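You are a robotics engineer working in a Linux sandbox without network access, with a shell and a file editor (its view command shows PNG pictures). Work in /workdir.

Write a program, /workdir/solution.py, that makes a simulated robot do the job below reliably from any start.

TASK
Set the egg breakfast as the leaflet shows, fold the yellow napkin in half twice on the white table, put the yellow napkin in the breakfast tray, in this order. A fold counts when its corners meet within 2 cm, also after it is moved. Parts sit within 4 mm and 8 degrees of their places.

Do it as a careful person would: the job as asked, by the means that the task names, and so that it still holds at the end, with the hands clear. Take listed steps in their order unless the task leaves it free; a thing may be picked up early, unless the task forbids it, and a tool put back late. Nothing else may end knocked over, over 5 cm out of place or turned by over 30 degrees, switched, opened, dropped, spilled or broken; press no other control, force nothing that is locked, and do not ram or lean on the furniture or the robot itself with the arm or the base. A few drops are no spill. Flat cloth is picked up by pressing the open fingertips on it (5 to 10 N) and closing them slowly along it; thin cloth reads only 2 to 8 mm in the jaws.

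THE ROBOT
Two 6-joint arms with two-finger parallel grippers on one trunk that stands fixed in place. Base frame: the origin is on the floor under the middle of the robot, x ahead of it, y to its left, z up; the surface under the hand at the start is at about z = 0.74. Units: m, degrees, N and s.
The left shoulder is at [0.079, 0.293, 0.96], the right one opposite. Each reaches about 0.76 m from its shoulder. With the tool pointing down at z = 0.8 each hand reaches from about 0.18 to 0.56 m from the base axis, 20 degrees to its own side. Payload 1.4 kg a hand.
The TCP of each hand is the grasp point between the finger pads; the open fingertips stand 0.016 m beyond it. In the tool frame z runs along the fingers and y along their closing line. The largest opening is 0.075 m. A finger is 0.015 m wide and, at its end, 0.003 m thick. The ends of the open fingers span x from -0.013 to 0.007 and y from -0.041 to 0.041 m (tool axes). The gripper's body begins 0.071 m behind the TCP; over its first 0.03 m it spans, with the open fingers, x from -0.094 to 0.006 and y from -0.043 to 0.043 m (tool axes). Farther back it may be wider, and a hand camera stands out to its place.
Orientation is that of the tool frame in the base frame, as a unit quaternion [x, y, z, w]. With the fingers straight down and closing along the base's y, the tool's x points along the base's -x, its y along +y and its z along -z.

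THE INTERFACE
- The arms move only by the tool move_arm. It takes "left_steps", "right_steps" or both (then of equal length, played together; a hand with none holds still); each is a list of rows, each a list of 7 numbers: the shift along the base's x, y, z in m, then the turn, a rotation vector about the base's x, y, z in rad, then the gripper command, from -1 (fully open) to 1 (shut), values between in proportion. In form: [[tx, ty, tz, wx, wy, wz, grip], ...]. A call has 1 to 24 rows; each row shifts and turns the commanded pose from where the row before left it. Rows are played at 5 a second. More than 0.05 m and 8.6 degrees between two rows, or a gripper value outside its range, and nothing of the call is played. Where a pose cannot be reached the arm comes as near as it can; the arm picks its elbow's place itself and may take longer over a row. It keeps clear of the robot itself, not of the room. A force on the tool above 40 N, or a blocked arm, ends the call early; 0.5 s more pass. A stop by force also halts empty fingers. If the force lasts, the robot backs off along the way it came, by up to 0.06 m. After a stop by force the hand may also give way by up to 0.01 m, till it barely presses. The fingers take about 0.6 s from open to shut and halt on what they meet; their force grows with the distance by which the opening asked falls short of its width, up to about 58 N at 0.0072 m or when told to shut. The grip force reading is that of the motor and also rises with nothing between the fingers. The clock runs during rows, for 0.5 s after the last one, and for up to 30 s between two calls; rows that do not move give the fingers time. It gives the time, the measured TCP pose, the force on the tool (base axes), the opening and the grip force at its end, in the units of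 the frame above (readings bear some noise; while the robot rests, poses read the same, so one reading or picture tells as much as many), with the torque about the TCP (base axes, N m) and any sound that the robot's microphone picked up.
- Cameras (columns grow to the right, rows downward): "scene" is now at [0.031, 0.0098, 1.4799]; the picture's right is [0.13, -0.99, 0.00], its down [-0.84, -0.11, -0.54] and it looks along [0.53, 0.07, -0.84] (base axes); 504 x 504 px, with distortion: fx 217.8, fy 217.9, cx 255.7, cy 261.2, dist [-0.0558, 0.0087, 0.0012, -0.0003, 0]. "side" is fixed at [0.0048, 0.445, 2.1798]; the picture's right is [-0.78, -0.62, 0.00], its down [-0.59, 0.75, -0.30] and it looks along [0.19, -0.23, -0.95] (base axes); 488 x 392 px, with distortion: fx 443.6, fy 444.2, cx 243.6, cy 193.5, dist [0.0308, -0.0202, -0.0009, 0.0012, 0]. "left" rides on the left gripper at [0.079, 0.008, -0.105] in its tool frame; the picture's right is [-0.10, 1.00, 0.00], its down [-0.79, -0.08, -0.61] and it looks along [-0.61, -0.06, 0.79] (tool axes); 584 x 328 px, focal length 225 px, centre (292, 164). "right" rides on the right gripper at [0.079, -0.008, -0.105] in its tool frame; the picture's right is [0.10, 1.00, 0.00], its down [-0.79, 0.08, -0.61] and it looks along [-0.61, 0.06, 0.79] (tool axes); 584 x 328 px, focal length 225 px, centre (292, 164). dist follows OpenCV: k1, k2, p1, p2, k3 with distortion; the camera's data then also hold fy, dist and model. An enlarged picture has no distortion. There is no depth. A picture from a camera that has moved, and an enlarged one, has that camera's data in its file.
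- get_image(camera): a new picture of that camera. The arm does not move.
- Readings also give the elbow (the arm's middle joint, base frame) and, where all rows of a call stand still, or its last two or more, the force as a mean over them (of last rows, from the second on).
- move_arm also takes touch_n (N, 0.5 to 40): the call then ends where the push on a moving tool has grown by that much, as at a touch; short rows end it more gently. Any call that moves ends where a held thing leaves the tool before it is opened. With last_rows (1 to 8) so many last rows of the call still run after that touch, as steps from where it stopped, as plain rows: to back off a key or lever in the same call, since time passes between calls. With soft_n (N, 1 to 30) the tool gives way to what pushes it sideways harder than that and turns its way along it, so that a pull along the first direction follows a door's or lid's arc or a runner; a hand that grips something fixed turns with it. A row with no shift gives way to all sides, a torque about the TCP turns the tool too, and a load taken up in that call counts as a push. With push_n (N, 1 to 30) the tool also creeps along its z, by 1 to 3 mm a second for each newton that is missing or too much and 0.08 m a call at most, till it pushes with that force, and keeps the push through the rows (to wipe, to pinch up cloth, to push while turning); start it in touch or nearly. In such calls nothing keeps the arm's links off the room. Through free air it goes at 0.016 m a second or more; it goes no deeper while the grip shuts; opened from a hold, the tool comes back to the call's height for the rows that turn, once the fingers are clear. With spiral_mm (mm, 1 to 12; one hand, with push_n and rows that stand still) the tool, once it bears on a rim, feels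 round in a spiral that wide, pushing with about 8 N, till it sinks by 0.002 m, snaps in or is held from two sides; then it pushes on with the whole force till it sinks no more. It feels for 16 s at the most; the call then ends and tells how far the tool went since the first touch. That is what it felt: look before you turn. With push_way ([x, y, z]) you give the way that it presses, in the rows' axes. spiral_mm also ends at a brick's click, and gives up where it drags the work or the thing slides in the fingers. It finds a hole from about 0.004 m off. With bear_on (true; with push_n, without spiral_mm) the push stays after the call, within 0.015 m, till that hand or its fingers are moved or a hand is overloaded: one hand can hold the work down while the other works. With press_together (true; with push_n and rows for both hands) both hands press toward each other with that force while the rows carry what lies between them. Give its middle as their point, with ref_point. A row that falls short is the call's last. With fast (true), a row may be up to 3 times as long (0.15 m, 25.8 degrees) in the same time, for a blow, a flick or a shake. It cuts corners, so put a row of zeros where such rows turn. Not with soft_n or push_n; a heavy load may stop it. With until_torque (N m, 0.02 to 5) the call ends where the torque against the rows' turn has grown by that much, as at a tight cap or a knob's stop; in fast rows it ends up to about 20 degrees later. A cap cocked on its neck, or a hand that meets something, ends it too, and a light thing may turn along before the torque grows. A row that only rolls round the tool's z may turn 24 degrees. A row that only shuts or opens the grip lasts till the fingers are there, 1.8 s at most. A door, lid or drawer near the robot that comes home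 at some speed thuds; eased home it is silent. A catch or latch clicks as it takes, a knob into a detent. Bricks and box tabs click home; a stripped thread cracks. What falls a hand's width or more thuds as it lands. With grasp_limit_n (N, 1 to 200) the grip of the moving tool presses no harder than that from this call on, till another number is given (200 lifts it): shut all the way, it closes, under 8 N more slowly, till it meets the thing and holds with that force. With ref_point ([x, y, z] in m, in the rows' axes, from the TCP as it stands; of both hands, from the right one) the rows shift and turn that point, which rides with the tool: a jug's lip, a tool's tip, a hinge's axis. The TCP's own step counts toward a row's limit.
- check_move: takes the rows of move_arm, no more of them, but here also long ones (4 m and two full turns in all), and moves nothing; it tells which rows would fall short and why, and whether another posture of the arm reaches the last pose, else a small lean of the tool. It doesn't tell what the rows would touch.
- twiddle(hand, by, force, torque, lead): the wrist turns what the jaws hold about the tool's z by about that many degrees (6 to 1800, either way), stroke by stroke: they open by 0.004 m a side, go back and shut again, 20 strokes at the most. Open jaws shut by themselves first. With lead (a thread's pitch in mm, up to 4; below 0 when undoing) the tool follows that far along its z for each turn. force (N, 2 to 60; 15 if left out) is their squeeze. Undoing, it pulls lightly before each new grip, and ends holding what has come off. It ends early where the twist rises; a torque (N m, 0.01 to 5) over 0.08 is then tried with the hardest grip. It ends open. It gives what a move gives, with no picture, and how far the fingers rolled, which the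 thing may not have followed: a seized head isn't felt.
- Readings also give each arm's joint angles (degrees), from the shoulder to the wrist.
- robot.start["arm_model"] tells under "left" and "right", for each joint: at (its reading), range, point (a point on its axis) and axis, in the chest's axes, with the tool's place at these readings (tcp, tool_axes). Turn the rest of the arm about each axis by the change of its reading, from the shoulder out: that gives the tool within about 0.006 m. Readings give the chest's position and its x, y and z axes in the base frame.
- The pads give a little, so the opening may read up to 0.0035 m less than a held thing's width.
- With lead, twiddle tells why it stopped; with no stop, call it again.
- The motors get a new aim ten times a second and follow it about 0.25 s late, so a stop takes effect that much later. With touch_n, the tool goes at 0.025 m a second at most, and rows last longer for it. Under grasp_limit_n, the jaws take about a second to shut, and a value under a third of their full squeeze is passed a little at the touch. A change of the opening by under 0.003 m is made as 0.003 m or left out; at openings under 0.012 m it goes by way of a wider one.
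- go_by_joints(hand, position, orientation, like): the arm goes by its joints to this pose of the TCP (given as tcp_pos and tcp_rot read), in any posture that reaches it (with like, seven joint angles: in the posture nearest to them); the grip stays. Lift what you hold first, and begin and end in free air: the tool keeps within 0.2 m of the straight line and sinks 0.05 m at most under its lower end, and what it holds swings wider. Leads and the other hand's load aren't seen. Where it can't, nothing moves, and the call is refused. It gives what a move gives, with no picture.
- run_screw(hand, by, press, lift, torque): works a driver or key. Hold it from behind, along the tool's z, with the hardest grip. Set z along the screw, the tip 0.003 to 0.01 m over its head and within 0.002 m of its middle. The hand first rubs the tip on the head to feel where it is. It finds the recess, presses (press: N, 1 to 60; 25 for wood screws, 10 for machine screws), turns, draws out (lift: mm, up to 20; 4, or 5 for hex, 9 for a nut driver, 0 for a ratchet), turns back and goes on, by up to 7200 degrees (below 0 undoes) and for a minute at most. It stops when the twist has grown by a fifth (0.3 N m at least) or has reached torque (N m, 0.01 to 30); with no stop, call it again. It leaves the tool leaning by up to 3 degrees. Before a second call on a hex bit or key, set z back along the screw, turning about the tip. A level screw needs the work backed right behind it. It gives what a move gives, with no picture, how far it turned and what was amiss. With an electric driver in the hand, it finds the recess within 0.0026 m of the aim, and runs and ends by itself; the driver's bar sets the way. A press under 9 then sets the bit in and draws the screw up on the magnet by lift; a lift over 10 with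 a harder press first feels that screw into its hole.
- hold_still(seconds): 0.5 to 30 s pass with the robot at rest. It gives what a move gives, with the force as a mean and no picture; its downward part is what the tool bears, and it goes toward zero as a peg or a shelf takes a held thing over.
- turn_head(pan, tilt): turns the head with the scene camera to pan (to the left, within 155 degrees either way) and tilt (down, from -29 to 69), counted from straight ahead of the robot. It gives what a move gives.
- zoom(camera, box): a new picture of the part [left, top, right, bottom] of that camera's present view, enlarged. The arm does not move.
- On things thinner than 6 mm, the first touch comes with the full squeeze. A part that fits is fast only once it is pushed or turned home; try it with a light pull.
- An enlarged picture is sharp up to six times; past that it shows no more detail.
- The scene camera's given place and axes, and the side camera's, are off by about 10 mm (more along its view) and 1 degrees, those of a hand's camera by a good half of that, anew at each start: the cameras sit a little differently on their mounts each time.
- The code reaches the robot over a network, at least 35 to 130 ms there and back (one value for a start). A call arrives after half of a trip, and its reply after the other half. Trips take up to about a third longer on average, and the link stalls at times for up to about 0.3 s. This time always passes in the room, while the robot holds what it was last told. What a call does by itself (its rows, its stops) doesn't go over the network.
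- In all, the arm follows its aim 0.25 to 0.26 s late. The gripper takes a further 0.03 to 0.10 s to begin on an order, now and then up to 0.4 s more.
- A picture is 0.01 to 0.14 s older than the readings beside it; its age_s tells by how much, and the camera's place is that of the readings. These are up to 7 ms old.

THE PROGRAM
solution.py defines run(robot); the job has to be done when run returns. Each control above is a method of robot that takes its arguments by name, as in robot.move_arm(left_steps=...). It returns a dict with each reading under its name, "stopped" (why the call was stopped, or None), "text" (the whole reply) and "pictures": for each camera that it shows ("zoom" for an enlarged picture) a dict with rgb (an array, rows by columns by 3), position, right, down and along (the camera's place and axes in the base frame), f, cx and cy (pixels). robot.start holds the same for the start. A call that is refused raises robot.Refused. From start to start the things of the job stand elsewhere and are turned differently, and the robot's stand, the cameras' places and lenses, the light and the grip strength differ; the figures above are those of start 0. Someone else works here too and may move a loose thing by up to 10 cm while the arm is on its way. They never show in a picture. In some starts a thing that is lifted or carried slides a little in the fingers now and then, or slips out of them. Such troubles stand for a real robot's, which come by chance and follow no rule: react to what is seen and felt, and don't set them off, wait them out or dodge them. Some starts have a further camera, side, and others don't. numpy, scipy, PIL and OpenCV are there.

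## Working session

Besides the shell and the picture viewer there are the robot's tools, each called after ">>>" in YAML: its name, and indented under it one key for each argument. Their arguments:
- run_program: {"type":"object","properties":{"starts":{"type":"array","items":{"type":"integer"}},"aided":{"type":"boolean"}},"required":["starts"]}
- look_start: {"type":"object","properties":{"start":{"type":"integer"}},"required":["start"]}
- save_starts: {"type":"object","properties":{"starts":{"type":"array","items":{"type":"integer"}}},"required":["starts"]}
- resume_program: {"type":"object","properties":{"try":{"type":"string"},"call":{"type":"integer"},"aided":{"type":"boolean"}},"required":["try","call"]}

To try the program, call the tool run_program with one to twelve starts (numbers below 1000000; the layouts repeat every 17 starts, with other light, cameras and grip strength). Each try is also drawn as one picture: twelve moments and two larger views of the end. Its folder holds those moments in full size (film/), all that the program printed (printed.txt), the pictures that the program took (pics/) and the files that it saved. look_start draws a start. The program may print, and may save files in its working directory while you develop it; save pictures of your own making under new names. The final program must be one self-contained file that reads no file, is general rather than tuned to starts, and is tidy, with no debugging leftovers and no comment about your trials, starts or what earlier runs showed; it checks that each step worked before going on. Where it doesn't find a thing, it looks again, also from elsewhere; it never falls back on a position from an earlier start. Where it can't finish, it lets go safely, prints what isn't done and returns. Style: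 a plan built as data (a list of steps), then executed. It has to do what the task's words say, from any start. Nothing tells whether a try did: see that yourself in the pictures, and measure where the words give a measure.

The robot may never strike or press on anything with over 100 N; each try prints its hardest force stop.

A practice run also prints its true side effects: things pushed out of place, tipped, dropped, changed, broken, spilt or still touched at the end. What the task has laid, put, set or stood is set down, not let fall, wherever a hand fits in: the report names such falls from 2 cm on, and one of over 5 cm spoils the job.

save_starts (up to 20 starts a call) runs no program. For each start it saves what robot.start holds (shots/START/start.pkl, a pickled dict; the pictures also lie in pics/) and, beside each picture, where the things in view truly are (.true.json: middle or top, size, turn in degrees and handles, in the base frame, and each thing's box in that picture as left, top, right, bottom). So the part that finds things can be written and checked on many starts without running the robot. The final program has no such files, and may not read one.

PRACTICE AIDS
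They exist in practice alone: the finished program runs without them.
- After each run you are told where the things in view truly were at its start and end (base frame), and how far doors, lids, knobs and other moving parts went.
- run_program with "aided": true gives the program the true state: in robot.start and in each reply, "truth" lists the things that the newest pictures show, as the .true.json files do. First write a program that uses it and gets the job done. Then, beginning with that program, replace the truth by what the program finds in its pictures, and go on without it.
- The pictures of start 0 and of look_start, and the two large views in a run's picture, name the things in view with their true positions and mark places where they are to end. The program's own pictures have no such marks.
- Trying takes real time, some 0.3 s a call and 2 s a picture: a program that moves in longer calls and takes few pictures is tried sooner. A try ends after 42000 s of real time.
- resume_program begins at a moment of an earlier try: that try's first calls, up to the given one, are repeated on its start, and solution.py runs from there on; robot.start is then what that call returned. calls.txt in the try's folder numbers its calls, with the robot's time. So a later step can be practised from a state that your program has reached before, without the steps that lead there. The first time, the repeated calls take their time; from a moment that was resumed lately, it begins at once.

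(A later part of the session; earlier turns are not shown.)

>>> run_program:
  starts: [137,139,140,141,142,145,146,149,150,152,136,138]
  aided: true

```text
start 137: the program ran to its end; ended at 324 s after 191 calls; force stops 0; side effects: none; picture: runs/029_start137/film.png
truly, at the start (base frame, m): breakfast tray middle [0.444, -0.028, 0.751], turned -95.0 degrees; egg cup middle [0.431, -0.229, 0.765], turned -87.0 degrees; brown boiled egg middle [0.509, -0.293, 0.776], turned -87.0 degrees; egg cup middle [0.434, -0.297, 0.765], turned -87.0 degrees; white boiled egg middle [0.424, -0.413, 0.768], turned 34.0 degrees; salt shaker middle [0.58, -0.22, 0.772], turned -87.0 degrees; pepper shaker middle [0.584, -0.288, 0.772], turned -87.0 degrees; wooden egg spoon middle [0.353, -0.268, 0.756], turned -87.0 degrees; yellow napkin middle [0.444, 0.319, 0.742], its own corners [[0.623, 0.143, 0.74], [0.624, 0.496, 0.74], [0.264, 0.493, 0.74], [0.263, 0.144, 0.74]], 100% lying open; white table top [0.596, -0.19, 0.74], turned 90.0 degrees; breakfast tray top [0.387, -0.024, 0.746], turned -95.0 degrees; egg cup tray middle [0.457, -0.261, 0.748], turned -87.0 degrees
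truly, at the end (base frame, m): breakfast tray middle [0.444, -0.028, 0.751], turned -95.0 degrees; egg cup middle [0.431, -0.229, 0.765], turned -87.0 degrees; brown boiled egg middle [0.509, -0.293, 0.776], turned -87.0 degrees; egg cup middle [0.434, -0.297, 0.765], turned -87.0 degrees; white boiled egg middle [0.424, -0.413, 0.768], turned 34.0 degrees; salt shaker middle [0.58, -0.22, 0.772], turned -87.0 degrees; pepper shaker middle [0.584, -0.288, 0.772], turned -87.0 degrees; wooden egg spoon middle [0.353, -0.268, 0.756], turned -87.0 degrees; yellow napkin middle [0.366, -0.001, 0.753], its own corners [[0.296, 0.056, 0.769], [0.307, 0.064, 0.775], [0.304, 0.076, 0.773], [0.295, 0.063, 0.771]], 22% lying open; white table top [0.596, -0.19, 0.74], turned 90.0 degrees; breakfast tray top [0.387, -0.024, 0.746], turned -95.0 degrees

start 139: the program ran to its end; ended at 321 s after 201 calls; force stops 0; side effects: none; picture: runs/029_start139/film.png
truly, at the start (base frame, m): breakfast tray middle [0.502, -0.083, 0.751], turned -82.0 degrees; egg cup middle [0.483, -0.276, 0.765], turned -90.0 degrees; brown boiled egg middle [0.47, -0.344, 0.772], turned -161.0 degrees; egg cup middle [0.489, -0.45, 0.761], turned -88.0 degrees; white boiled egg middle [0.558, -0.276, 0.776], turned -90.0 degrees; salt shaker middle [0.633, -0.276, 0.772], turned -90.0 degrees; pepper shaker middle [0.633, -0.344, 0.772], turned -90.0 degrees; wooden egg spoon middle [0.403, -0.311, 0.756], turned -90.0 degrees; yellow napkin middle [0.484, 0.279, 0.742], its own corners [[0.669, 0.109, 0.74], [0.657, 0.463, 0.74], [0.298, 0.447, 0.74], [0.309, 0.098, 0.74]], 100% lying open; white table top [0.646, -0.24, 0.74], turned 90.0 degrees; breakfast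 tray top [0.445, -0.091, 0.746], turned -82.0 degrees; egg cup tray middle [0.508, -0.31, 0.748], turned -90.0 degrees
truly, at the end (base frame, m): breakfast tray middle [0.502, -0.083, 0.751], turned -82.0 degrees; egg cup middle [0.483, -0.276, 0.765], turned -90.0 degrees; brown boiled egg middle [0.47, -0.344, 0.772], turned -161.0 degrees; egg cup middle [0.489, -0.45, 0.761], turned -88.0 degrees; white boiled egg middle [0.558, -0.276, 0.776], turned -90.0 degrees; salt shaker middle [0.633, -0.276, 0.772], turned -90.0 degrees; pepper shaker middle [0.633, -0.344, 0.772], turned -90.0 degrees; wooden egg spoon middle [0.403, -0.311, 0.756], turned -90.0 degrees; yellow napkin middle [0.443, -0.082, 0.753], its own corners [[0.349, -0.017, 0.747], [0.361, -0.016, 0.758], [0.351, -0.03, 0.754], [0.36, -0.018, 0.751]], 23% lying open; white table top [0.646, -0.24, 0.74], turned 90.0 degrees; breakfast tray top [0.445, -0.091, 0.746], turned -82.0 degrees

start 140: the program ran to its end; ended at 176 s after 80 calls; force stops 0; side effects: et napkin is still touched; picture: runs/029_start140/film.png
truly, at the start (base frame, m): breakfast tray middle [0.393, -0.063, 0.751], turned -92.0 degrees; egg cup middle [0.384, -0.296, 0.765], turned 29.0 degrees; brown boiled egg middle [0.45, -0.438, 0.768], turned 110.0 degrees; egg cup middle [0.37, -0.423, 0.761], turned -35.0 degrees; white boiled egg middle [0.461, -0.27, 0.776], turned -89.0 degrees; salt shaker middle [0.536, -0.268, 0.772], turned -89.0 degrees; pepper shaker middle [0.537, -0.336, 0.772], turned -89.0 degrees; wooden egg spoon middle [0.306, -0.308, 0.756], turned -89.0 degrees; yellow napkin middle [0.409, 0.259, 0.742], its own corners [[0.607, 0.104, 0.74], [0.567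, 0.456, 0.74], [0.21, 0.412, 0.74], [0.249, 0.064, 0.74]], 100% lying open; white table top [0.546, -0.24, 0.74], turned 90.0 degrees; breakfast tray top [0.336, -0.061, 0.746], turned -92.0 degrees; egg cup tray middle [0.411, -0.305, 0.748], turned -89.0 degrees; leaflet middle [0.76, -0.092, 0.873], turned -96.0 degrees
truly, at the end (base frame, m): breakfast tray middle [0.393, -0.063, 0.751], turned -92.0 degrees; egg cup middle [0.384, -0.296, 0.765], turned 29.0 degrees; brown boiled egg middle [0.45, -0.438, 0.768], turned 110.0 degrees; egg cup middle [0.37, -0.423, 0.761], turned -35.0 degrees; white boiled egg middle [0.461, -0.27, 0.776], turned -89.0 degrees; salt shaker middle [0.536, -0.268, 0.772], turned -89.0 degrees; pepper shaker middle [0.537, -0.336, 0.772], turned -89.0 degrees; wooden egg spoon middle [0.306, -0.308, 0.756], turned -89.0 degrees; yellow napkin middle [0.492, 0.258, 0.793], its own corners [[0.668, 0.146, 0.74], [0.523, 0.447, 0.74], [0.431, 0.258, 1.008], [0.308, 0.147, 0.74]], 52% lying open; white table top [0.546, -0.24, 0.74], turned 90.0 degrees; breakfast tray top [0.336, -0.061, 0.746], turned -92.0 degrees
ended: the napkin's second corner cannot be gripped

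start 141: the program ran to its end; ended at 297 s after 180 calls; force stops 0; side effects: none; picture: runs/029_start141/film.png
truly, at the start (base frame, m): breakfast tray middle [0.479, -0.115, 0.751], turned -90.0 degrees; egg cup middle [0.425, -0.315, 0.765], turned -91.0 degrees; brown boiled egg middle [0.51, -0.504, 0.768], turned 26.0 degrees; egg cup middle [0.423, -0.383, 0.765], turned -91.0 degrees; white boiled egg middle [0.5, -0.317, 0.776], turned -91.0 degrees; salt shaker middle [0.575, -0.319, 0.772], turned -91.0 degrees; pepper shaker middle [0.573, -0.387, 0.772], turned -91.0 degrees; wooden egg spoon middle [0.344, -0.348, 0.756], turned -91.0 degrees; yellow napkin middle [0.443, 0.202, 0.742], its own corners [[0.612, 0.016, 0.74], [0.632, 0.369, 0.74], [0.273, 0.386, 0.74], [0.252, 0.038, 0.74]], 100% lying open; white table top [0.596, -0.29, 0.74], turned 90.0 degrees; breakfast tray top [0.421, -0.115, 0.746], turned -90.0 degrees; egg cup tray middle [0.449, -0.35, 0.748], turned -91.0 degrees
truly, at the end (base frame, m): breakfast tray middle [0.479, -0.115, 0.751], turned -90.0 degrees; egg cup middle [0.425, -0.315, 0.765], turned -91.0 degrees; brown boiled egg middle [0.51, -0.504, 0.768], turned 26.0 degrees; egg cup middle [0.423, -0.383, 0.765], turned -91.0 degrees; white boiled egg middle [0.5, -0.317, 0.776], turned -91.0 degrees; salt shaker middle [0.575, -0.319, 0.772], turned -91.0 degrees; pepper shaker middle [0.573, -0.387, 0.772], turned -91.0 degrees; wooden egg spoon middle [0.344, -0.348, 0.756], turned -91.0 degrees; yellow napkin middle [0.424, -0.104, 0.754], its own corners [[0.336, -0.032, 0.747], [0.367, -0.029, 0.749], [0.359, -0.03, 0.749], [0.343, -0.025, 0.756]], 25% lying open; white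 table top [0.596, -0.29, 0.74], turned 90.0 degrees; breakfast tray top [0.421, -0.115, 0.746], turned -90.0 degrees

start 142: the program ran to its end; ended at 207 s after 128 calls; force stops 0; side effects: none; picture: runs/029_start142/film.png
truly, at the start (base frame, m): breakfast tray middle [0.467, -0.162, 0.751], turned -89.0 degrees; egg cup middle [0.482, -0.537, 0.761], turned -26.0 degrees; brown boiled egg middle [0.508, -0.444, 0.776], turned -90.0 degrees; egg cup middle [0.407, -0.39, 0.765], turned 98.0 degrees; white boiled egg middle [0.407, -0.529, 0.768], turned 108.0 degrees; salt shaker middle [0.583, -0.376, 0.772], turned -90.0 degrees; pepper shaker middle [0.583, -0.444, 0.772], turned -90.0 degrees; wooden egg spoon middle [0.353, -0.41, 0.756], turned -90.0 degrees; yellow napkin middle [0.442, 0.173, 0.742], its own corners [[0.633, 0.011, 0.74], [0.608, 0.363, 0.74], [0.25, 0.334, 0.74], [0.274, -0.014, 0.74]], 100% lying open; white table top [0.596, -0.34, 0.74], turned 90.0 degrees; breakfast tray top [0.409, -0.162, 0.746], turned -89.0 degrees; egg cup tray middle [0.458, -0.41, 0.748], turned -90.0 degrees
truly, at the end (base frame, m): breakfast tray middle [0.467, -0.162, 0.751], turned -89.0 degrees; egg cup middle [0.482, -0.537, 0.761], turned -26.0 degrees; brown boiled egg middle [0.508, -0.444, 0.776], turned -90.0 degrees; egg cup middle [0.407, -0.39, 0.765], turned 98.0 degrees; white boiled egg middle [0.407, -0.529, 0.768], turned 108.0 degrees; salt shaker middle [0.583, -0.376, 0.772], turned -90.0 degrees; pepper shaker middle [0.583, -0.444, 0.772], turned -90.0 degrees; wooden egg spoon middle [0.353, -0.41, 0.756], turned -90.0 degrees; yellow napkin middle [0.449, 0.224, 0.745], its own corners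 [[0.373, 0.048, 0.74], [0.379, 0.398, 0.73], [0.38, 0.397, 0.731], [0.368, 0.05, 0.741]], 47% lying open; white table top [0.596, -0.34, 0.74], turned 90.0 degrees; breakfast tray top [0.409, -0.162, 0.746], turned -89.0 degrees; egg cup tray middle [0.458, -0.41, 0.748], turned -90.0 degrees
ended: the napkin cannot be gripped

start 145: the program ran to its end; ended at 194 s after 121 calls; force stops 0; side effects: none; picture: runs/029_start145/film.png
truly, at the start (base frame, m): breakfast tray middle [0.526, -0.123, 0.751], turned -92.0 degrees; egg cup middle [0.513, -0.317, 0.765], turned -172.0 degrees; brown boiled egg middle [0.451, -0.481, 0.768], turned -64.0 degrees; egg cup middle [0.496, -0.393, 0.765], turned -89.0 degrees; white boiled egg middle [0.549, -0.484, 0.768], turned -4.0 degrees; salt shaker middle [0.645, -0.323, 0.772], turned -89.0 degrees; pepper shaker middle [0.646, -0.391, 0.772], turned -89.0 degrees; wooden egg spoon middle [0.416, -0.36, 0.756], turned -89.0 degrees; yellow napkin middle [0.529, 0.217, 0.742], its own corners [[0.695, 0.029, 0.74], [0.72, 0.382, 0.74], [0.361, 0.403, 0.74], [0.336, 0.055, 0.74]], 100% lying open; white table top [0.646, -0.29, 0.74], turned 90.0 degrees; breakfast tray top [0.469, -0.121, 0.746], turned -92.0 degrees; egg cup tray middle [0.521, -0.359, 0.748], turned -89.0 degrees
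truly, at the end (base frame, m): breakfast tray middle [0.526, -0.123, 0.751], turned -92.0 degrees; egg cup middle [0.513, -0.317, 0.765], turned -172.0 degrees; brown boiled egg middle [0.451, -0.481, 0.768], turned -64.0 degrees; egg cup middle [0.496, -0.393, 0.765], turned -89.0 degrees; white boiled egg middle [0.549, -0.484, 0.768], turned -4.0 degrees; salt shaker middle [0.645, -0.323, 0.772], turned -89.0 degrees; pepper shaker middle [0.646, -0.391, 0.772], turned -89.0 degrees; wooden egg spoon middle [0.416, -0.36, 0.756], turned -89.0 degrees; yellow napkin middle [0.451, 0.274, 0.743], its own corners [[0.391, 0.095, 0.74], [0.374, 0.448, 0.734], [0.363, 0.439, 0.739], [0.365, 0.097, 0.74]], 50% lying open; white table top [0.646, -0.29, 0.74], turned 90.0 degrees; breakfast tray top [0.469, -0.121, 0.746], turned -92.0 degrees
ended: the napkin cannot be gripped

start 146: the program ran to its end; ended at 107 s after 53 calls; force stops 0; side effects: et napkin is still touched; picture: runs/029_start146/film.png
truly, at the start (base frame, m): breakfast tray middle [0.525, -0.217, 0.751], turned -93.0 degrees; egg cup middle [0.482, -0.416, 0.765], turned -89.0 degrees; brown boiled egg middle [0.56, -0.587, 0.768], turned 35.0 degrees; egg cup middle [0.452, -0.602, 0.761], turned 121.0 degrees; white boiled egg middle [0.512, -0.475, 0.772], turned -4.0 degrees; salt shaker middle [0.632, -0.412, 0.772], turned -89.0 degrees; pepper shaker middle [0.634, -0.48, 0.772], turned -89.0 degrees; wooden egg spoon middle [0.403, -0.453, 0.756], turned -89.0 degrees; yellow napkin middle [0.523, 0.123, 0.742], its own corners [[0.702, -0.053, 0.74], [0.703, 0.3, 0.74], [0.343, 0.298, 0.74], [0.341, -0.052, 0.74]], 100% lying open; white table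 top [0.646, -0.39, 0.74], turned 90.0 degrees; breakfast tray top [0.467, -0.214, 0.746], turned -93.0 degrees; egg cup tray middle [0.508, -0.45, 0.748], turned -89.0 degrees
truly, at the end (base frame, m): breakfast tray middle [0.525, -0.217, 0.751], turned -93.0 degrees; egg cup middle [0.482, -0.416, 0.765], turned -89.0 degrees; brown boiled egg middle [0.56, -0.587, 0.768], turned 35.0 degrees; egg cup middle [0.452, -0.602, 0.761], turned 121.0 degrees; white boiled egg middle [0.512, -0.475, 0.772], turned -4.0 degrees; salt shaker middle [0.632, -0.412, 0.772], turned -89.0 degrees; pepper shaker middle [0.634, -0.48, 0.772], turned -89.0 degrees; wooden egg spoon middle [0.403, -0.453, 0.756], turned -89.0 degrees; yellow napkin middle [0.507, 0.098, 0.807], its own corners [[0.675, -0.016, 0.74], [0.546, 0.295, 0.751], [0.451, 0.11, 1.03], [0.315, -0.016, 0.74]], 49% lying open; white table top [0.646, -0.39, 0.74], turned 90.0 degrees; breakfast tray top [0.467, -0.214, 0.746], turned -93.0 degrees
ended: an arm came too near the robot itself

start 149: the program ran to its end; ended at 254 s after 148 calls; force stops 0; side effects: none; picture: runs/029_start149/film.png
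truly, at the start (base frame, m): breakfast tray middle [0.41, -0.108, 0.751], turned 92.0 degrees; egg cup middle [0.356, -0.319, 0.765], turned -115.0 degrees; brown boiled egg middle [0.384, -0.514, 0.768], turned 157.0 degrees; egg cup middle [0.456, -0.465, 0.761], turned 6.0 degrees; white boiled egg middle [0.454, -0.322, 0.776], turned -92.0 degrees; salt shaker middle [0.529, -0.324, 0.772], turned -92.0 degrees; pepper shaker middle [0.527, -0.392, 0.772], turned -92.0 degrees; wooden egg spoon middle [0.298, -0.351, 0.756], turned -92.0 degrees; yellow napkin middle [0.421, 0.199, 0.742], its own corners [[0.6, 0.023, 0.74], [0.601, 0.376, 0.74], [0.24, 0.373, 0.74], [0.24, 0.024, 0.74]], 100% lying open; white table top [0.546, -0.29, 0.74], turned 90.0 degrees; breakfast tray top [0.467, -0.106, 0.746], turned 92.0 degrees; egg cup tray middle [0.403, -0.354, 0.748], turned -92.0 degrees
truly, at the end (base frame, m): breakfast tray middle [0.41, -0.108, 0.751], turned 92.0 degrees; egg cup middle [0.356, -0.319, 0.765], turned -115.0 degrees; brown boiled egg middle [0.384, -0.514, 0.768], turned 157.0 degrees; egg cup middle [0.456, -0.465, 0.761], turned 6.0 degrees; white boiled egg middle [0.454, -0.322, 0.776], turned -92.0 degrees; salt shaker middle [0.529, -0.324, 0.772], turned -92.0 degrees; pepper shaker middle [0.527, -0.392, 0.772], turned -92.0 degrees; wooden egg spoon middle [0.298, -0.351, 0.756], turned -92.0 degrees; yellow napkin middle [0.465, 0.276, 0.745], its own corners [[0.428, 0.089, 0.74], [0.375, 0.435, 0.736], [0.391, 0.45, 0.738], [0.399, 0.112, 0.74]], 47% lying open; white table top [0.546, -0.29, 0.74], turned 90.0 degrees; breakfast tray top [0.467, -0.106, 0.746], turned 92.0 degrees; egg cup tray middle [0.403, -0.354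, 0.748], turned -92.0 degrees
ended: the napkin cannot be gripped

start 150: the program ran to its end; ended at 233 s after 143 calls; force stops 0; side effects: none; picture: runs/029_start150/film.png
truly, at the start (base frame, m): breakfast tray middle [0.477, -0.071, 0.751], turned 92.0 degrees; egg cup middle [0.405, -0.352, 0.765], turned 90.0 degrees; brown boiled egg middle [0.398, -0.307, 0.765], turned 53.0 degrees; egg cup middle [0.5, -0.441, 0.761], turned 12.0 degrees; white boiled egg middle [0.428, -0.456, 0.768], turned -26.0 degrees; salt shaker middle [0.583, -0.276, 0.772], turned -90.0 degrees; pepper shaker middle [0.583, -0.344, 0.772], turned -90.0 degrees; wooden egg spoon middle [0.353, -0.311, 0.756], turned -90.0 degrees; yellow napkin middle [0.471, 0.249, 0.742], its own corners [[0.65, 0.073, 0.74], [0.651, 0.426, 0.74], [0.29, 0.423, 0.74], [0.29, 0.074, 0.74]], 100% lying open; white table top [0.596, -0.24, 0.74], turned 90.0 degrees; breakfast tray top [0.535, -0.069, 0.746], turned 92.0 degrees; egg cup tray middle [0.458, -0.31, 0.748], turned -90.0 degrees
truly, at the end (base frame, m): breakfast tray middle [0.477, -0.071, 0.751], turned 92.0 degrees; egg cup middle [0.405, -0.352, 0.765], turned 90.0 degrees; brown boiled egg middle [0.398, -0.307, 0.765], turned 53.0 degrees; egg cup middle [0.5, -0.441, 0.761], turned 12.0 degrees; white boiled egg middle [0.428, -0.456, 0.768], turned -26.0 degrees; salt shaker middle [0.583, -0.276, 0.772], turned -90.0 degrees; pepper shaker middle [0.583, -0.344, 0.772], turned -90.0 degrees; wooden egg spoon middle [0.353, -0.311, 0.756], turned -90.0 degrees; yellow napkin middle [0.445, 0.33, 0.744], its own corners [[0.38, 0.154, 0.74], [0.36, 0.496, 0.731], [0.355, 0.497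, 0.738], [0.385, 0.15, 0.742]], 46% lying open; white table top [0.596, -0.24, 0.74], turned 90.0 degrees; breakfast tray top [0.535, -0.069, 0.746], turned 92.0 degrees
ended: the napkin cannot be gripped

start 152: the program ran to its end; ended at 389 s after 236 calls; force stops 0; side effects: none; picture: runs/029_start152/film.png
truly, at the start (base frame, m): breakfast tray middle [0.495, -0.242, 0.751], turned -92.0 degrees; egg cup middle [0.439, -0.506, 0.765], turned 89.0 degrees; brown boiled egg middle [0.508, -0.494, 0.776], turned -90.0 degrees; egg cup middle [0.478, -0.614, 0.761], turned 131.0 degrees; white boiled egg middle [0.508, -0.426, 0.776], turned -90.0 degrees; salt shaker middle [0.583, -0.426, 0.772], turned -90.0 degrees; pepper shaker middle [0.583, -0.494, 0.772], turned -90.0 degrees; wooden egg spoon middle [0.353, -0.461, 0.756], turned -90.0 degrees; yellow napkin middle [0.473, 0.112, 0.742], its own corners [[0.623, -0.089, 0.74], [0.678, 0.26, 0.74], [0.321, 0.312, 0.74], [0.267, -0.033, 0.74]], 100% lying open; white table top [0.596, -0.39, 0.74], turned 90.0 degrees; breakfast tray top [0.437, -0.24, 0.746], turned -92.0 degrees; egg cup tray middle [0.458, -0.46, 0.748], turned -90.0 degrees
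truly, at the end (base frame, m): breakfast tray middle [0.495, -0.242, 0.751], turned -92.0 degrees; egg cup middle [0.439, -0.506, 0.765], turned 89.0 degrees; brown boiled egg middle [0.508, -0.494, 0.776], turned -90.0 degrees; egg cup middle [0.478, -0.614, 0.761], turned 131.0 degrees; white boiled egg middle [0.508, -0.426, 0.776], turned -90.0 degrees; salt shaker middle [0.583, -0.426, 0.772], turned -90.0 degrees; pepper shaker middle [0.583, -0.494, 0.772], turned -90.0 degrees; wooden egg spoon middle [0.353, -0.461, 0.756], turned -90.0 degrees; yellow napkin middle [0.444, -0.232, 0.752], its own corners [[0.36, -0.157, 0.753], [0.384, -0.156, 0.76], [0.366, -0.164, 0.759], [0.373, -0.145, 0.758]], 23% lying open; white table top [0.596, -0.39, 0.74], turned 90.0 degrees; breakfast tray top [0.437, -0.24, 0.746], turned -92.0 degrees; egg cup tray middle [0.458, -0.46, 0.748], turned -90.0 degrees

start 136: the program ran to its end; ended at 376 s after 212 calls; force stops 0; side effects: none; picture: runs/029_start136/film.png
truly, at the start (base frame, m): breakfast tray middle [0.46, -0.02, 0.751], turned -96.0 degrees; egg cup middle [0.412, -0.222, 0.765], turned -91.0 degrees; brown boiled egg middle [0.511, -0.377, 0.768], turned -163.0 degrees; egg cup middle [0.43, -0.411, 0.761], turned 118.0 degrees; white boiled egg middle [0.487, -0.224, 0.776], turned -91.0 degrees; salt shaker middle [0.562, -0.225, 0.772], turned -91.0 degrees; pepper shaker middle [0.561, -0.293, 0.772], turned -91.0 degrees; wooden egg spoon middle [0.331, -0.256, 0.756], turned -91.0 degrees; yellow napkin middle [0.44, 0.291, 0.742], its own corners [[0.619, 0.115, 0.74], [0.62, 0.469, 0.74], [0.26, 0.465, 0.74], [0.259, 0.116, 0.74]], 100% lying open; white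 table top [0.596, -0.19, 0.74], turned 90.0 degrees; breakfast tray top [0.403, -0.014, 0.746], turned -96.0 degrees; egg cup tray middle [0.436, -0.257, 0.748], turned -91.0 degrees
truly, at the end (base frame, m): breakfast tray middle [0.459, -0.025, 0.751], turned -96.0 degrees; egg cup middle [0.412, -0.222, 0.765], turned -91.0 degrees; brown boiled egg middle [0.511, -0.377, 0.768], turned -163.0 degrees; egg cup middle [0.43, -0.411, 0.761], turned 118.0 degrees; white boiled egg middle [0.487, -0.224, 0.776], turned -91.0 degrees; salt shaker middle [0.562, -0.225, 0.772], turned -91.0 degrees; pepper shaker middle [0.561, -0.293, 0.772], turned -91.0 degrees; wooden egg spoon middle [0.331, -0.256, 0.756], turned -91.0 degrees; yellow napkin middle [0.406, -0.024, 0.759], its own corners [[0.315, 0.052, 0.746], [0.459, -0.123, 0.747], [0.346, 0.081, 0.747], [0.343, 0.088, 0.746]], 26% lying open; white table top [0.596, -0.19, 0.74], turned 90.0 degrees; breakfast tray top [0.402, -0.019, 0.746], turned -96.0 degrees

start 138: the program ran to its end; ended at 364 s after 221 calls; force stops 0; side effects: none; picture: runs/029_start138/film.png
truly, at the start (base frame, m): breakfast tray middle [0.522, -0.155, 0.751], turned -84.0 degrees; egg cup middle [0.528, -0.554, 0.761], turned 168.0 degrees; brown boiled egg middle [0.538, -0.445, 0.776], turned -94.0 degrees; egg cup middle [0.465, -0.41, 0.765], turned 130.0 degrees; white boiled egg middle [0.542, -0.377, 0.776], turned -94.0 degrees; salt shaker middle [0.617, -0.382, 0.772], turned -94.0 degrees; pepper shaker middle [0.613, -0.45, 0.772], turned -94.0 degrees; wooden egg spoon middle [0.385, -0.401, 0.756], turned -94.0 degrees; yellow napkin middle [0.515, 0.129, 0.742], its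 own corners [[0.693, -0.049, 0.74], [0.696, 0.305, 0.74], [0.336, 0.304, 0.74], [0.333, -0.045, 0.74]], 100% lying open; white table top [0.646, -0.34, 0.74], turned 90.0 degrees; breakfast tray top [0.465, -0.162, 0.746], turned -84.0 degrees; egg cup tray middle [0.49, -0.407, 0.748], turned -94.0 degrees
truly, at the end (base frame, m): breakfast tray middle [0.521, -0.16, 0.751], turned -83.0 degrees; egg cup middle [0.528, -0.554, 0.761], turned 168.0 degrees; brown boiled egg middle [0.538, -0.445, 0.776], turned -94.0 degrees; egg cup middle [0.465, -0.41, 0.765], turned 130.0 degrees; white boiled egg middle [0.542, -0.377, 0.776], turned -94.0 degrees; salt shaker middle [0.617, -0.382, 0.772], turned -94.0 degrees; pepper shaker middle [0.613, -0.45, 0.772], turned -94.0 degrees; wooden egg spoon middle [0.385, -0.401, 0.756], turned -94.0 degrees; yellow napkin middle [0.464, -0.156, 0.752], its own corners [[0.376, -0.094, 0.746], [0.386, -0.095, 0.753], [0.37, -0.105, 0.75], [0.373, -0.092, 0.748]], 24% lying open; white table top [0.646, -0.34, 0.74], turned 90.0 degrees; breakfast tray top [0.464, -0.167, 0.746], turned -83.0 degrees
```

```bash
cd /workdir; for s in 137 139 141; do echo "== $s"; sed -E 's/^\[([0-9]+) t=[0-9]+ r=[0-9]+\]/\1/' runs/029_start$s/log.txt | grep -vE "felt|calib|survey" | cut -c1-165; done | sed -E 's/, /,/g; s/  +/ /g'
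```

```text
== 137
0 variant tail 16 release 14 pat True
26 edges -2 -2 
33 stroke [480,305] [79,26] did [72,27] 
34 bring 0 [[679,164,0],[697,521,0],[337,525,0],[329,174,0]] L[549,334,55]g0.0
42 stroke [394,468] [0,21] did [0,21] 
43 present 0 [[671,171,0],[698,527,0],[338,547,-6],[317,190,0]] L[394,490,59]g0.0
45 jutting 342 over 28 moved [7,1] true [[671,-345,0],[698,11,0],[338,31,-6],[317,-326,0]]
49 grip True hold [-22,21,-12] 
50 gripped [[671,171,0],[697,527,0],[341,544,24],[317,190,0]] L[364,524,12]g1.6
52 corner moved [-19,-8] err [-1,-3]
55 raise hem 0 [[661,198,0],[499,483,1],[448,312,297],[308,185,2]] L[463,298,275]g1.6
57 corner moved [-8,-4] err [0,-2]
63 straddle 37 [34,-20,-20] 
64 both [[647,188,0],[504,483,2],[449,311,298],[320,184,2]] L[464,298,275]g1.6 R[330,224,18]g1.6
68 hang 0 [[360,155,37],[313,491,37],[285,465,380],[313,142,346]] L[309,461,361]g1.6 R[331,168,357]g1.6
71 insets [19,25] tail 23 skew -3
73 fold 0 [[397,140,0],[374,489,0],[533,493,197],[554,141,166]] L[549,478,177]g1.6 R[569,173,174]g1.6
74 corner moved [19,2] err [-2,-4]
75 corner HIDDEN moved [0,0] err [-20,-6]
77 fold 1 [[398,139,0],[374,489,0],[396,490,83],[404,131,67]] 3-0:[6,-8,67] 2-1:[22,1,83] L[414,468,69]g1.6 R[420,164,76]g1.6
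80 sight left moved [4,-1,1] err [2,-5] z 2
81 sight right moved [21,11,6] err [0,6] z 7
83 fold 2 [[401,136,0],[375,489,0],[393,492,53],[413,137,48]] 3-0:[12,1,48] 2-1:[18,3,53] L[413,470,40]g1.6 R[428,171,50]g1.6
86 sight left moved [0,0,1] err [1,-5] z 2
87 sight right moved [0,-2,1] err [-3,7] z 8
89 fold 3 [[401,135,0],[375,489,0],[385,491,23],[413,136,26]] 3-0:[12,1,26] 2-1:[10,2,23] L[406,470,13]g1.6 R[422,171,23]g1.6
94 release 0 [[394,136,0],[377,491,0],[385,492,23],[385,139,0]] 3-0:[-9,3,0] 2-1:[8,1,23] L[406,470,13]g1.6 R[384,169,81]g17.6
97 release 1 [[394,136,0],[377,492,0],[373,493,0],[386,138,0]] 3-0:[-8,2,0] 2-1:[-4,1,0] L[382,497,82]g17.6 R[384,170,81]g17.6
100 FOLD 1 [[394,136,0],[377,492,0],[373,493,0],[386,138,0]] 3-0:[-8,2,0] 2-1:[-4,1,0] 
106 stroke [426,439] [0,57] did [0,57] 
107 present 1 [[391,194,0],[379,548,-10],[371,548,-11],[383,197,0]] 3-0:[-8,3,0] 2-1:[-8,0,-1] L[423,495,59]g0.0
109 jutting 381 over 31 moved [11,3] true [[391,-322,0],[379,32,-10],[371,32,-11],[383,-319,0]]
113 grip True hold [-18,24,-13] 
114 gripped [[391,195,0],[383,547,20],[374,547,24],[383,197,0]] 3-0:[-8,2,0] 2-1:[-9,0,4] L[399,523,13]g1.7
116 corner moved [-14,0] err [-8,-4]
119 fold again 0 [[401,185,0],[374,218,83],[365,219,81],[397,183,0]] [[-27,33,83],[-36,34,81],[-4,-2,0]] max 95 L[391,235,75]g1.7
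121 sight left moved [12,-9,7] err [-10,1] z 8
123 fold again 1 [[403,182,0],[388,194,53],[378,195,51],[400,178,1]] [[-15,12,53],[-25,13,51],[-3,-4,1]] max 58 L[405,212,47]g1.7
125 sight left moved [0,-1,2] err [-13,4] z 10
127 fold again 2 [[404,180,0],[389,188,29],[379,189,27],[401,176,1]] [[-15,8,29],[-25,9,27],[-3,-4,1]] max 38 L[407,206,23]g1.7
131 fold again 3 [[402,179,0],[391,183,10],[385,179,0],[399,176,0]] [[-11,4,10],[-17,0,0],[-3,-3,0]] max 17 L[390,166,83]g13.7
133 FOLD 2 [[402,179,0],[391,183,10],[385,179,0],[399,176,0]] [[-11,4,10],[-17,0,0],[-3,-3,0]] max 17 
140 PATTED [[400,178,0],[388,181,3],[382,178,0],[397,174,1]] [[-12,3,3],[-18,0,0],[-3,-4,1]] max 18 
149 stroke [453,277] [0,0] did [1,-5] 
150 twirl 0 [[390,367,0],[398,374,10],[398,383,0],[388,372,0]] [[8,7,10],[8,16,0],[-2,5,0]] max 18 L[455,269,66]g59.7
160 stroke [427,321] [0,174] did [-1,171] 
161 present 2 [[398,540,-3],[406,546,5],[409,555,-7],[397,546,-4]] [[8,6,8],[11,15,-4],[-1,6,-1]] max 19 L[425,489,65]g0.0
163 TROUBLE jutting the napkin's hem is not to be seen
163 TROUBLE present the napkin's hem is not to be seen
167 jutting 406 over 34 moved [7,3] true [[398,24,-3],[406,30,5],[409,39,-7],[397,30,-4]]
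172 grip True hold [-15,29,-18] 
173 gripped [[401,536,21],[410,544,22],[413,552,24],[401,542,24]] [[9,8,1],[12,16,3],[0,6,3]] max 20 L[420,522,18]g2.0
176 put in tray 0 [[445,424,283],[454,430,286],[457,437,292],[445,429,288]] [[9,6,3],[12,13,9],[0,5,5]] max 20 L[465,415,278]g2.0
180 put in tray 1 [[439,-111,258],[447,-103,261],[447,-95,266],[438,-107,262]] [[8,8,3],[8,16,8],[-1,4,4]] max 20 L[461,-114,258]g2.0
184 put in tray 2 [[308,48,38],[316,57,40],[316,64,46],[308,52,43]] [[8,9,2],[8,16,8],[0,4,5]] max 20 L[326,46,32]g2.0
188 put in tray 3 [[296,56,29],[307,64,35],[304,76,33],[295,63,31]] [[11,8,6],[8,20,4],[-1,7,2]] max 22 L[297,81,96]g18.0
191 IN tray [[296,56,29],[307,64,35],[304,76,33],[295,63,31]] [[11,8,6],[8,20,4],[-1,7,2]] max 22 
191 bed [[-74,-98,23],[-83,-87,29],[-95,-91,27],[-81,-99,25]]
== 139
0 variant tail 24 release 14 pat False
26 edges -7 0 
34 stroke [549,293] [30,8] did [30,7] 
35 bring 0 [[686,107,0],[690,467,0],[330,459,0],[326,119,0]] L[578,301,58]g0.0
43 stroke [391,404] [0,36] did [1,37] 
44 present 0 [[673,124,0],[695,475,0],[337,499,-11],[313,145,0]] L[394,441,62]g0.0
46 jutting 335 over 31 moved [2,3] true [[673,-344,0],[695,7,0],[337,31,-11],[313,-323,0]]
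52 stroke [395,446] [0,-7] did [0,-7] 
53 present 1 [[673,123,0],[694,476,0],[335,495,-6],[313,145,0]] L[393,439,61]g0.0
55 jutting 336 over 26 moved [1,3] true [[673,-345,0],[694,8,0],[335,27,-6],[313,-323,0]]
59 grip True hold [-21,20,-12] 
60 gripped [[673,123,0],[694,477,0],[338,494,21],[313,145,0]] L[356,474,12]g1.5
62 corner moved [-18,-13] err [3,-5]
65 raise hem 0 [[672,138,0],[531,444,4],[443,262,288],[312,134,0]] L[457,249,268]g1.5
67 corner moved [-1,-8] err [3,-2]
72 straddle 37 [36,-32,-20] 
73 both [[662,131,0],[531,439,2],[443,261,289],[332,124,0]] L[458,248,269]g1.5 R[336,172,18]g1.5
76 hang 0 [[360,103,25],[311,429,33],[286,412,376],[309,89,343]] L[309,408,359]g1.5 R[330,124,360]g1.5
79 insets [19,32] tail 22 skew -3
81 fold 0 [[394,75,0],[405,424,0],[533,439,198],[553,93,162]] L[547,424,177]g1.5 R[567,134,176]g1.5
82 corner moved [51,-1] err [-1,5]
83 corner HIDDEN moved [0,0] err [-17,15]
85 fold 1 [[393,72,0],[405,425,0],[430,431,83],[400,87,54]] 3-0:[7,15,54] 2-1:[25,6,83] L[447,412,69]g1.5 R[420,126,71]g1.5
88 sight left moved [-1,-8,0] err [-1,-4] z 1
89 sight right moved [15,-12,2] err [-1,6] z 3
91 fold 2 [[391,72,0],[406,425,1],[420,425,49],[411,71,44]] 3-0:[20,-1,44] 2-1:[14,0,48] L[438,405,38]g1.5 R[420,117,45]g1.5
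94 sight left moved [-1,0,3] err [-4,-3] z 4
95 sight right moved [-2,0,3] err [-1,5] z 5
97 fold 3 [[389,72,0],[395,426,0],[412,424,24],[406,71,26]] 3-0:[17,-1,26] 2-1:[17,-2,24] L[432,405,14]g1.5 R[414,116,22]g1.5
102 release 0 [[389,71,0],[394,427,0],[412,425,24],[391,80,1]] 3-0:[2,9,1] 2-1:[18,-2,24] L[432,406,14]g1.5 R[376,109,79]g17.8
105 release 1 [[389,71,0],[389,428,0],[405,427,4],[391,80,1]] 3-0:[2,9,1] 2-1:[16,-1,4] L[406,434,82]g17.8 R[375,110,79]g17.8
108 FOLD 1 [[389,71,0],[389,428,0],[405,427,4],[391,80,1]] 3-0:[2,9,1] 2-1:[16,-1,4] 
115 stroke [446,374] [0,72] did [0,69] 
116 present 2 [[385,139,0],[392,495,-6],[406,494,0],[387,149,1]] 3-0:[2,10,1] 2-1:[14,-1,6] L[447,443,60]g0.0
118 jutting 390 over 26 moved [-1,1] true [[385,-329,0],[392,27,-6],[406,26,0],[387,-319,1]]
123 grip True hold [-25,19,-13] 
124 gripped [[385,140,0],[394,493,21],[407,493,17],[387,150,1]] 3-0:[2,10,1] 2-1:[13,0,-4] L[415,475,13]g1.5
126 corner moved [-4,-1] err [2,-4]
129 fold again 0 [[389,134,0],[389,163,76],[402,164,73],[392,145,1]] [[0,29,76],[13,30,73],[3,11,1]] max 81 L[412,173,71]g1.5
131 sight left moved [6,-6,4] err [4,-4] z 5
133 fold again 1 [[389,134,0],[396,141,44],[409,143,42],[393,144,1]] [[7,7,44],[20,9,42],[4,10,1]] max 47 L[419,152,41]g1.5
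135 sight left moved [-2,0,1] err [3,-3] z 6
137 fold again 2 [[389,133,0],[396,138,21],[409,139,19],[391,145,1]] [[7,5,21],[20,6,19],[2,12,1]] max 28 L[419,149,18]g1.5
141 fold again 3 [[382,123,0],[384,127,1],[400,124,1],[383,135,1]] [[2,4,1],[18,1,1],[1,12,1]] max 20 L[402,108,78]g13.7
144 FOLD 2 [[382,123,0],[384,127,1],[400,124,1],[383,135,1]] [[2,4,1],[18,1,1],[1,12,1]] max 20 
153 stroke [465,212] [0,0] did [1,0] 
154 twirl 0 [[411,325,0],[417,322,6],[405,310,1],[420,318,1]] [[6,-3,6],[-6,-15,1],[9,-7,1]] max 18 L[468,210,63]g59.9
164 stroke [445,262] [0,183] did [-1,186] 
165 present 3 [[411,505,-19],[416,510,-5],[404,498,-6],[420,502,-12]] [[5,5,14],[-7,-7,13],[9,-3,7]] max 18 L[444,451,65]g0.0
167 jutting 407 over 42 moved [-3,4] true [[411,37,-19],[416,42,-5],[404,30,-6],[420,34,-12]]
174 stroke [442,452] [0,-10] did [0,-9] 
175 present 4 [[410,501,-11],[417,503,-2],[403,490,-3],[419,496,-3]] [[7,2,9],[-7,-11,8],[9,-5,8]] max 19 L[442,446,65]g0.0
177 jutting 408 over 34 moved [1,0] true [[410,33,-11],[417,35,-2],[403,22,-3],[419,28,-3]]
181 grip True hold [-16,29,-16] 
182 gripped [[414,499,19],[419,501,19],[406,488,19],[422,493,15]] [[5,2,0],[-8,-11,0],[8,-6,-4]] max 18 L[424,473,16]g1.9
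185 put in tray 0 [[469,394,288],[475,395,288],[461,383,285],[476,389,282]] [[6,1,0],[-8,-11,-3],[7,-5,-6]] max 19 L[480,373,277]g1.9
189 put in tray 1 [[525,-147,258],[530,-144,259],[521,-160,255],[533,-149,252]] [[5,3,1],[-4,-13,-3],[8,-2,-6]] max 19 L[541,-164,254]g1.9
193 put in tray 2 [[361,-22,39],[366,-19,39],[358,-35,35],[369,-24,32]] [[5,3,0],[-3,-13,-4],[8,-2,-7]] max 18 L[374,-40,33]g1.9
197 put in tray 3 [[349,-17,7],[361,-16,18],[351,-30,14],[360,-18,11]] [[12,1,11],[2,-13,7],[11,-1,4]] max 18 L[340,-12,99]g18.1
201 IN tray [[349,-17,7],[361,-16,18],[351,-30,14],[360,-18,11]] [[12,1,11],[2,-13,7],[11,-1,4]] max 18 
201 bed [[-91,-88,1],[-90,-76,12],[-78,-88,8],[-89,-77,5]]
== 141
0 variant tail 16 release 9 pat False
26 edges -4 1 
33 stroke [482,186] [74,42] did [70,39] 
34 bring 0 [[694,63,0],[684,421,0],[324,406,0],[334,56,0]] L[548,224,50]g0.0
41 stroke [389,354] [0,38] did [1,38] 
42 present 0 [[676,77,0],[688,435,-2],[329,447,-7],[316,90,0]] L[388,390,58]g0.0
44 jutting 327 over 29 moved [-2,2] true [[676,-342,0],[688,16,-2],[329,28,-7],[316,-329,0]]
48 grip True hold [-21,22,-11] 
49 gripped [[675,78,0],[687,436,-2],[333,445,20],[315,90,0]] L[347,425,11]g1.6
51 corner moved [-18,-10] err [2,-3]
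54 raise hem 0 [[674,92,0],[529,392,4],[452,212,291],[314,85,0]] L[463,198,272]g1.6
56 corner moved [0,-3] err [3,-1]
61 straddle 37 [38,-12,-24] 
62 both [[653,78,0],[533,388,3],[452,211,292],[319,89,3]] L[463,197,273]g1.6 R[341,126,21]g1.6
65 hang 0 [[328,41,29],[310,391,30],[280,375,375],[296,51,376]] L[300,364,359]g1.6 R[301,73,359]g1.6
68 insets [22,36] tail 21 skew -3
70 fold 0 [[386,19,1],[371,375,0],[548,383,197],[559,50,200]] L[557,363,179]g1.6 R[561,71,182]g1.6
71 corner moved [10,-13] err [4,-2]
72 corner moved [23,-19] err [2,-3]
74 fold 1 [[378,17,1],[378,373,0],[405,372,84],[434,28,96]] 3-0:[56,11,95] 2-1:[27,-1,84] L[417,351,71]g1.6 R[435,55,78]g1.6
77 sight left moved [5,-1,1] err [2,-1] z 2
78 sight right moved [-6,5,0] err [4,4] z 1
80 fold 2 [[378,17,2],[378,374,0],[400,373,53],[419,32,63]] 3-0:[41,15,61] 2-1:[22,-1,53] L[414,352,42]g1.6 R[415,58,45]g1.6
83 sight left moved [1,-1,-1] err [2,-3] z 0
84 sight right moved [-1,-1,3] err [4,3] z 4
86 fold 3 [[379,16,3],[378,373,0],[395,374,21],[402,25,39]] 3-0:[23,9,36] 2-1:[17,1,21] L[410,353,12]g1.6 R[411,61,25]g1.6
91 release 0 [[378,17,1],[378,373,0],[395,374,21],[377,26,13]] 3-0:[-1,9,12] 2-1:[17,1,21] L[409,353,12]g1.6 R[371,59,85]g17.6
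94 release 1 [[378,16,0],[378,374,0],[382,375,3],[378,24,12]] 3-0:[0,8,12] 2-1:[4,1,3] L[384,380,80]g17.6 R[371,60,86]g17.6
97 FOLD 1 [[378,16,0],[378,374,0],[382,375,3],[378,24,12]] 3-0:[0,8,12] 2-1:[4,1,3] 
105 stroke [436,325] [0,72] did [1,71] 
106 present 1 [[379,87,0],[380,445,-5],[384,446,-1],[378,96,13]] 3-0:[-1,9,13] 2-1:[4,1,4] L[436,396,60]g0.0
108 jutting 383 over 28 moved [0,0] true [[379,-332,0],[380,26,-5],[384,27,-1],[378,-323,13]]
113 grip True hold [-16,22,-10] 
114 gripped [[379,88,0],[384,442,15],[386,443,15],[377,98,13]] 3-0:[-2,10,13] 2-1:[2,1,0] L[399,425,10]g1.6
116 corner moved [0,1] err [2,-2]
119 fold again 0 [[387,80,0],[382,115,75],[382,117,73],[384,87,12]] [[-5,35,75],[-5,37,73],[-3,7,12]] max 83 L[398,124,74]g1.6
121 sight left moved [9,-10,6] err [3,-4] z 7
123 fold again 1 [[400,64,0],[391,91,44],[392,93,42],[398,69,12]] [[-9,27,44],[-8,29,42],[-2,5,12]] max 52 L[407,101,45]g1.6
125 sight left HIDDEN moved [0,0,0] err [-8,7] z 7
127 fold again 2 [[401,63,0],[392,89,24],[392,91,22],[399,70,18]] [[-9,26,24],[-9,28,22],[-2,7,18]] max 37 L[407,98,23]g1.6
131 fold again 3 [[401,59,0],[393,79,3],[394,80,3],[395,64,14]] [[-8,20,3],[-7,21,3],[-6,5,14]] max 22 L[391,56,79]g9.6
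134 FOLD 2 [[401,59,0],[393,79,3],[394,80,3],[395,64,14]] [[-8,20,3],[-7,21,3],[-6,5,14]] max 22 
143 stroke [461,164] [0,0] did [1,-3] 
144 twirl 0 [[398,275,0],[421,269,3],[420,271,3],[406,277,13]] [[23,-6,3],[22,-4,3],[8,2,13]] max 24 L[462,164,61]g60.4
154 stroke [434,217] [0,178] did [-1,178] 
155 present 2 [[399,450,-7],[422,447,-1],[421,448,-2],[408,456,8]] [[23,-3,6],[22,-2,5],[9,6,15]] max 24 L[433,395,65]g0.0
157 jutting 400 over 36 moved [-1,0] true [[399,31,-7],[422,28,-1],[421,29,-2],[408,37,8]]
161 grip True hold [-15,30,-17] 
162 gripped [[403,448,21],[424,448,16],[424,447,15],[408,453,23]] [[21,0,-5],[21,-1,-6],[5,5,2]] max 22 L[415,424,17]g2.0
165 put in tray 0 [[462,343,291],[482,345,283],[482,344,282],[468,347,293]] [[20,2,-8],[20,1,-9],[6,4,2]] max 22 L[474,323,279]g2.0
169 put in tray 1 [[491,-185,260],[511,-179,252],[510,-180,252],[496,-180,263]] [[20,6,-8],[19,5,-8],[5,5,3]] max 22 L[504,-201,256]g2.0
172 off glide left [7,-10,12]
173 put in tray 2 [[350,-39,42],[369,-33,34],[369,-34,33],[354,-34,44]] [[19,6,-8],[19,5,-9],[4,5,2]] max 22 L[361,-58,36]g2.0
177 put in tray 3 [[336,-32,7],[367,-29,9],[359,-30,9],[343,-25,16]] [[31,3,2],[23,2,2],[7,7,9]] max 31 L[327,-23,96]g18.0
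180 IN tray [[336,-32,7],[367,-29,9],[359,-30,9],[343,-25,16]] [[31,3,2],[23,2,2],[7,7,9]] max 31 
180 bed [[-86,-87,1],[-89,-56,3],[-88,-64,3],[-93,-80,10]]
```

```bash
cd /workdir && cat > tmp/lc.sh <<'E'
#!/bin/bash
# lc.sh RUN "regex" starts...
r=$1; p=$2; shift; shift
for s in "$@"; do echo "== $s"; sed -E 's/^\[([0-9]+) t=[0-9]+ r=[0-9]+\]/\1/' runs/${r}_start$s/log.txt | grep -E "$p" | sed -E 's/, /,/g; s/  +/ /g' | cut -c1-${W:-150}; done
E
chmod +x tmp/lc.sh; tmp/lc.sh 029 "variant|raise hem|straddle|both|hang 0|insets|fold [013]|corner|release|TROUBLE|ENDED|!!|off" 140 146; tmp/lc.sh 029 "variant|raise hem|straddle|both|hang 0|insets|fold [03]|FOLD|jutting|grip |ENDED|!!|off" 142 145 149 150
```

```text
== 140
0 variant tail 32 release 14 pat True
52 corner moved [-2,-34] err [8,-2]
54 raise hem 0 [[670,148,0],[523,447,0],[430,260,267],[310,145,0]] L[446,246,244]g1.6
56 corner moved [0,-4] err [8,0]
65 corner moved [-3,2] err [7,0]
74 corner moved [0,0] err [7,0]
80 TROUBLE straddle the napkin's second corner cannot be gripped
80 ENDED the napkin's second corner cannot be gripped
== 146
0 variant tail 16 release 14 pat True
46 corner moved [-23,-11] err [5,-3]
49 raise hem 0 [[675,-16,0],[548,296,11],[451,110,290],[315,-16,0]] L[466,99,272]g1.7
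51 corner moved [-2,-6] err [5,-1]
53 !! move_arm right hand out of reach,approached as far as the arm can: row 14 (row 14: the arm would meet the robot's body; short by 0.006 m and 1.0
53 TROUBLE straddle an arm came too near the robot itself
53 ENDED an arm came too near the robot itself
== 142
0 variant tail 24 release 9 pat True
47 jutting 349 over 26 moved [-2,0] true [[680,-357,0],[707,2,0],[348,27,-4],[321,-328,0]]
52 grip True hold [-20,18,-9] 
58 raise hem 0 [[675,43,0],[510,321,2],[454,156,297],[316,22,2]] L[470,146,280]g1.4
66 straddle 37 [38,-10,-21] 
67 both [[650,25,0],[517,320,4],[455,155,297],[318,29,1]] L[470,145,281]g1.4 R[340,63,20]g1.7
70 hang 0 [[338,4,28],[291,328,31],[283,320,372],[278,-17,351]] L[298,315,360]g1.4 R[298,22,355]g1.7
73 insets [16,35] tail 21 skew -1
75 fold 0 [[378,-27,0],[376,321,0],[549,330,195],[539,-19,170]] L[558,317,181]g1.4 R[558,19,178]g1.7
91 fold 3 [[377,-30,0],[376,321,0],[390,318,22],[392,-32,28]] 3-0:[15,-2,28] 2-1:[14,-3,22] L[404,304,16]g1.4 R[402,9,17]g1.7
102 FOLD 1 [[377,-30,0],[377,322,0],[380,319,1],[371,-28,1]] 3-0:[-6,2,1] 2-1:[3,-3,1] 
112 TROUBLE jutting the napkin's hem is not to be seen
124 TROUBLE jutting the napkin's hem is not to be seen
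128 TROUBLE jutting the napkin's hem is not to be seen
128 ENDED the napkin cannot be gripped
== 145
0 variant tail 32 release 9 pat False
34 jutting 363 over 30 moved [-4,4] true [[677,-367,0],[720,-12,0],[363,32,-5],[319,-324,0]]
43 jutting 363 over 27 moved [0,4] true [[677,-368,0],[719,-12,0],[362,29,-4],[319,-324,0]]
47 grip True hold [-21,21,-12] 
53 raise hem 0 [[676,65,0],[553,373,2],[455,209,294],[317,90,0]] L[470,195,275]g1.7
59 straddle 37 [41,-29,-18] 
60 both [[662,57,0],[556,371,2],[456,209,295],[336,86,0]] L[471,195,276]g1.7 R[347,132,24]g1.7
63 hang 0 [[334,49,26],[311,387,38],[279,367,379],[275,25,344]] L[299,359,362]g1.7 R[299,72,358]g1.7
66 insets [19,40] tail 23 skew -3
68 fold 0 [[420,32,0],[378,383,0],[548,380,197],[542,31,165]] L[559,362,179]g1.7 R[559,75,182]g1.7
84 fold 3 [[420,31,0],[375,383,0],[389,384,24],[374,32,8]] 3-0:[-46,1,8] 2-1:[14,1,24] L[407,364,15]g1.7 R[393,80,20]g1.7
95 FOLD 1 [[416,33,0],[375,384,0],[371,377,0],[372,33,0]] 3-0:[-44,0,0] 2-1:[-4,-7,0] 
106 TROUBLE jutting the napkin's hem is not to be seen
117 TROUBLE jutting the napkin's hem is not to be seen
121 TROUBLE jutting the napkin's hem is not to be seen
121 ENDED the napkin cannot be gripped
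== 149
0 variant tail 24 release 14 pat False
54 jutting 359 over 27 moved [5,0] true [[640,-365,0],[717,-15,0],[360,28,-5],[346,-329,0]]
58 grip True hold [-22,19,-10] 
64 raise hem 0 [[658,81,0],[629,362,8],[472,207,280],[329,91,0]] L[483,195,263]g1.7
72 straddle 37 [34,-34,-10] 
73 both [[658,81,0],[628,361,7],[472,207,280],[349,93,0]] L[483,194,264]g1.7 R[350,137,22]g1.7
76 hang 0 [[316,45,31],[336,360,29],[281,363,372],[287,38,340]] L[299,358,356]g1.7 R[299,81,353]g1.7
79 insets [18,43] tail 23 skew -3
81 fold 0 [[416,19,0],[374,347,0],[546,378,197],[549,40,165]] L[556,359,179]g1.7 R[558,87,181]g1.7
97 fold 3 [[418,15,0],[378,349,0],[391,352,25],[393,40,18]] 3-0:[-25,25,18] 2-1:[13,3,25] L[408,334,16]g1.7 R[392,90,17]g1.7
108 FOLD 1 [[418,14,0],[378,349,0],[394,363,6],[393,36,0]] 3-0:[-25,22,0] 2-1:[16,14,6] 
118 TROUBLE jutting the napkin's hem is not to be seen
128 TROUBLE jutting the napkin's hem is not to be seen
138 jutting 375 over 43 moved [5,16] true [[425,-316,0],[377,22,-24],[392,45,-19],[395,-292,0]]
148 TROUBLE jutting the napkin's hem is not to be seen
148 ENDED the napkin cannot be gripped
== 150
0 variant tail 32 release 14 pat True
56 jutting 328 over 31 moved [12,3] true [[669,-339,0],[686,19,-3],[327,27,-24],[309,-322,0]]
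64 jutting 326 over 30 moved [-2,7] true [[669,-340,0],[685,18,-4],[325,28,-16],[309,-322,0]]
68 grip True hold [-22,24,-11] 
74 raise hem 0 [[664,152,0],[515,455,11],[444,273,300],[305,143,5]] L[456,255,276]g1.5
82 straddle 37 [34,-16,-23] 
83 both [[647,142,0],[520,454,12],[444,273,301],[312,144,4]] L[456,254,277]g1.5 R[327,183,18]g1.5
86 hang 0 [[366,118,19],[320,453,35],[287,420,380],[305,92,347]] L[310,410,356]g1.5 R[332,120,349]g1.5
89 insets [22,25] tail 23 skew -5
91 fold 0 [[411,92,0],[374,437,0],[534,446,180],[541,96,170]] L[552,430,171]g1.5 R[567,124,178]g1.5
107 fold 3 [[394,95,0],[361,438,0],[380,445,23],[417,93,33]] 3-0:[23,-2,33] 2-1:[19,7,23] L[395,422,13]g1.5 R[436,125,21]g1.5
118 FOLD 1 [[393,95,0],[361,439,0],[358,439,2],[398,94,3]] 3-0:[5,-1,3] 2-1:[-3,0,2] 
129 TROUBLE jutting the napkin's hem is not to be seen
139 TROUBLE jutting the napkin's hem is not to be seen
143 TROUBLE jutting the napkin's hem is not to be seen
143 ENDED the napkin cannot be gripped
```

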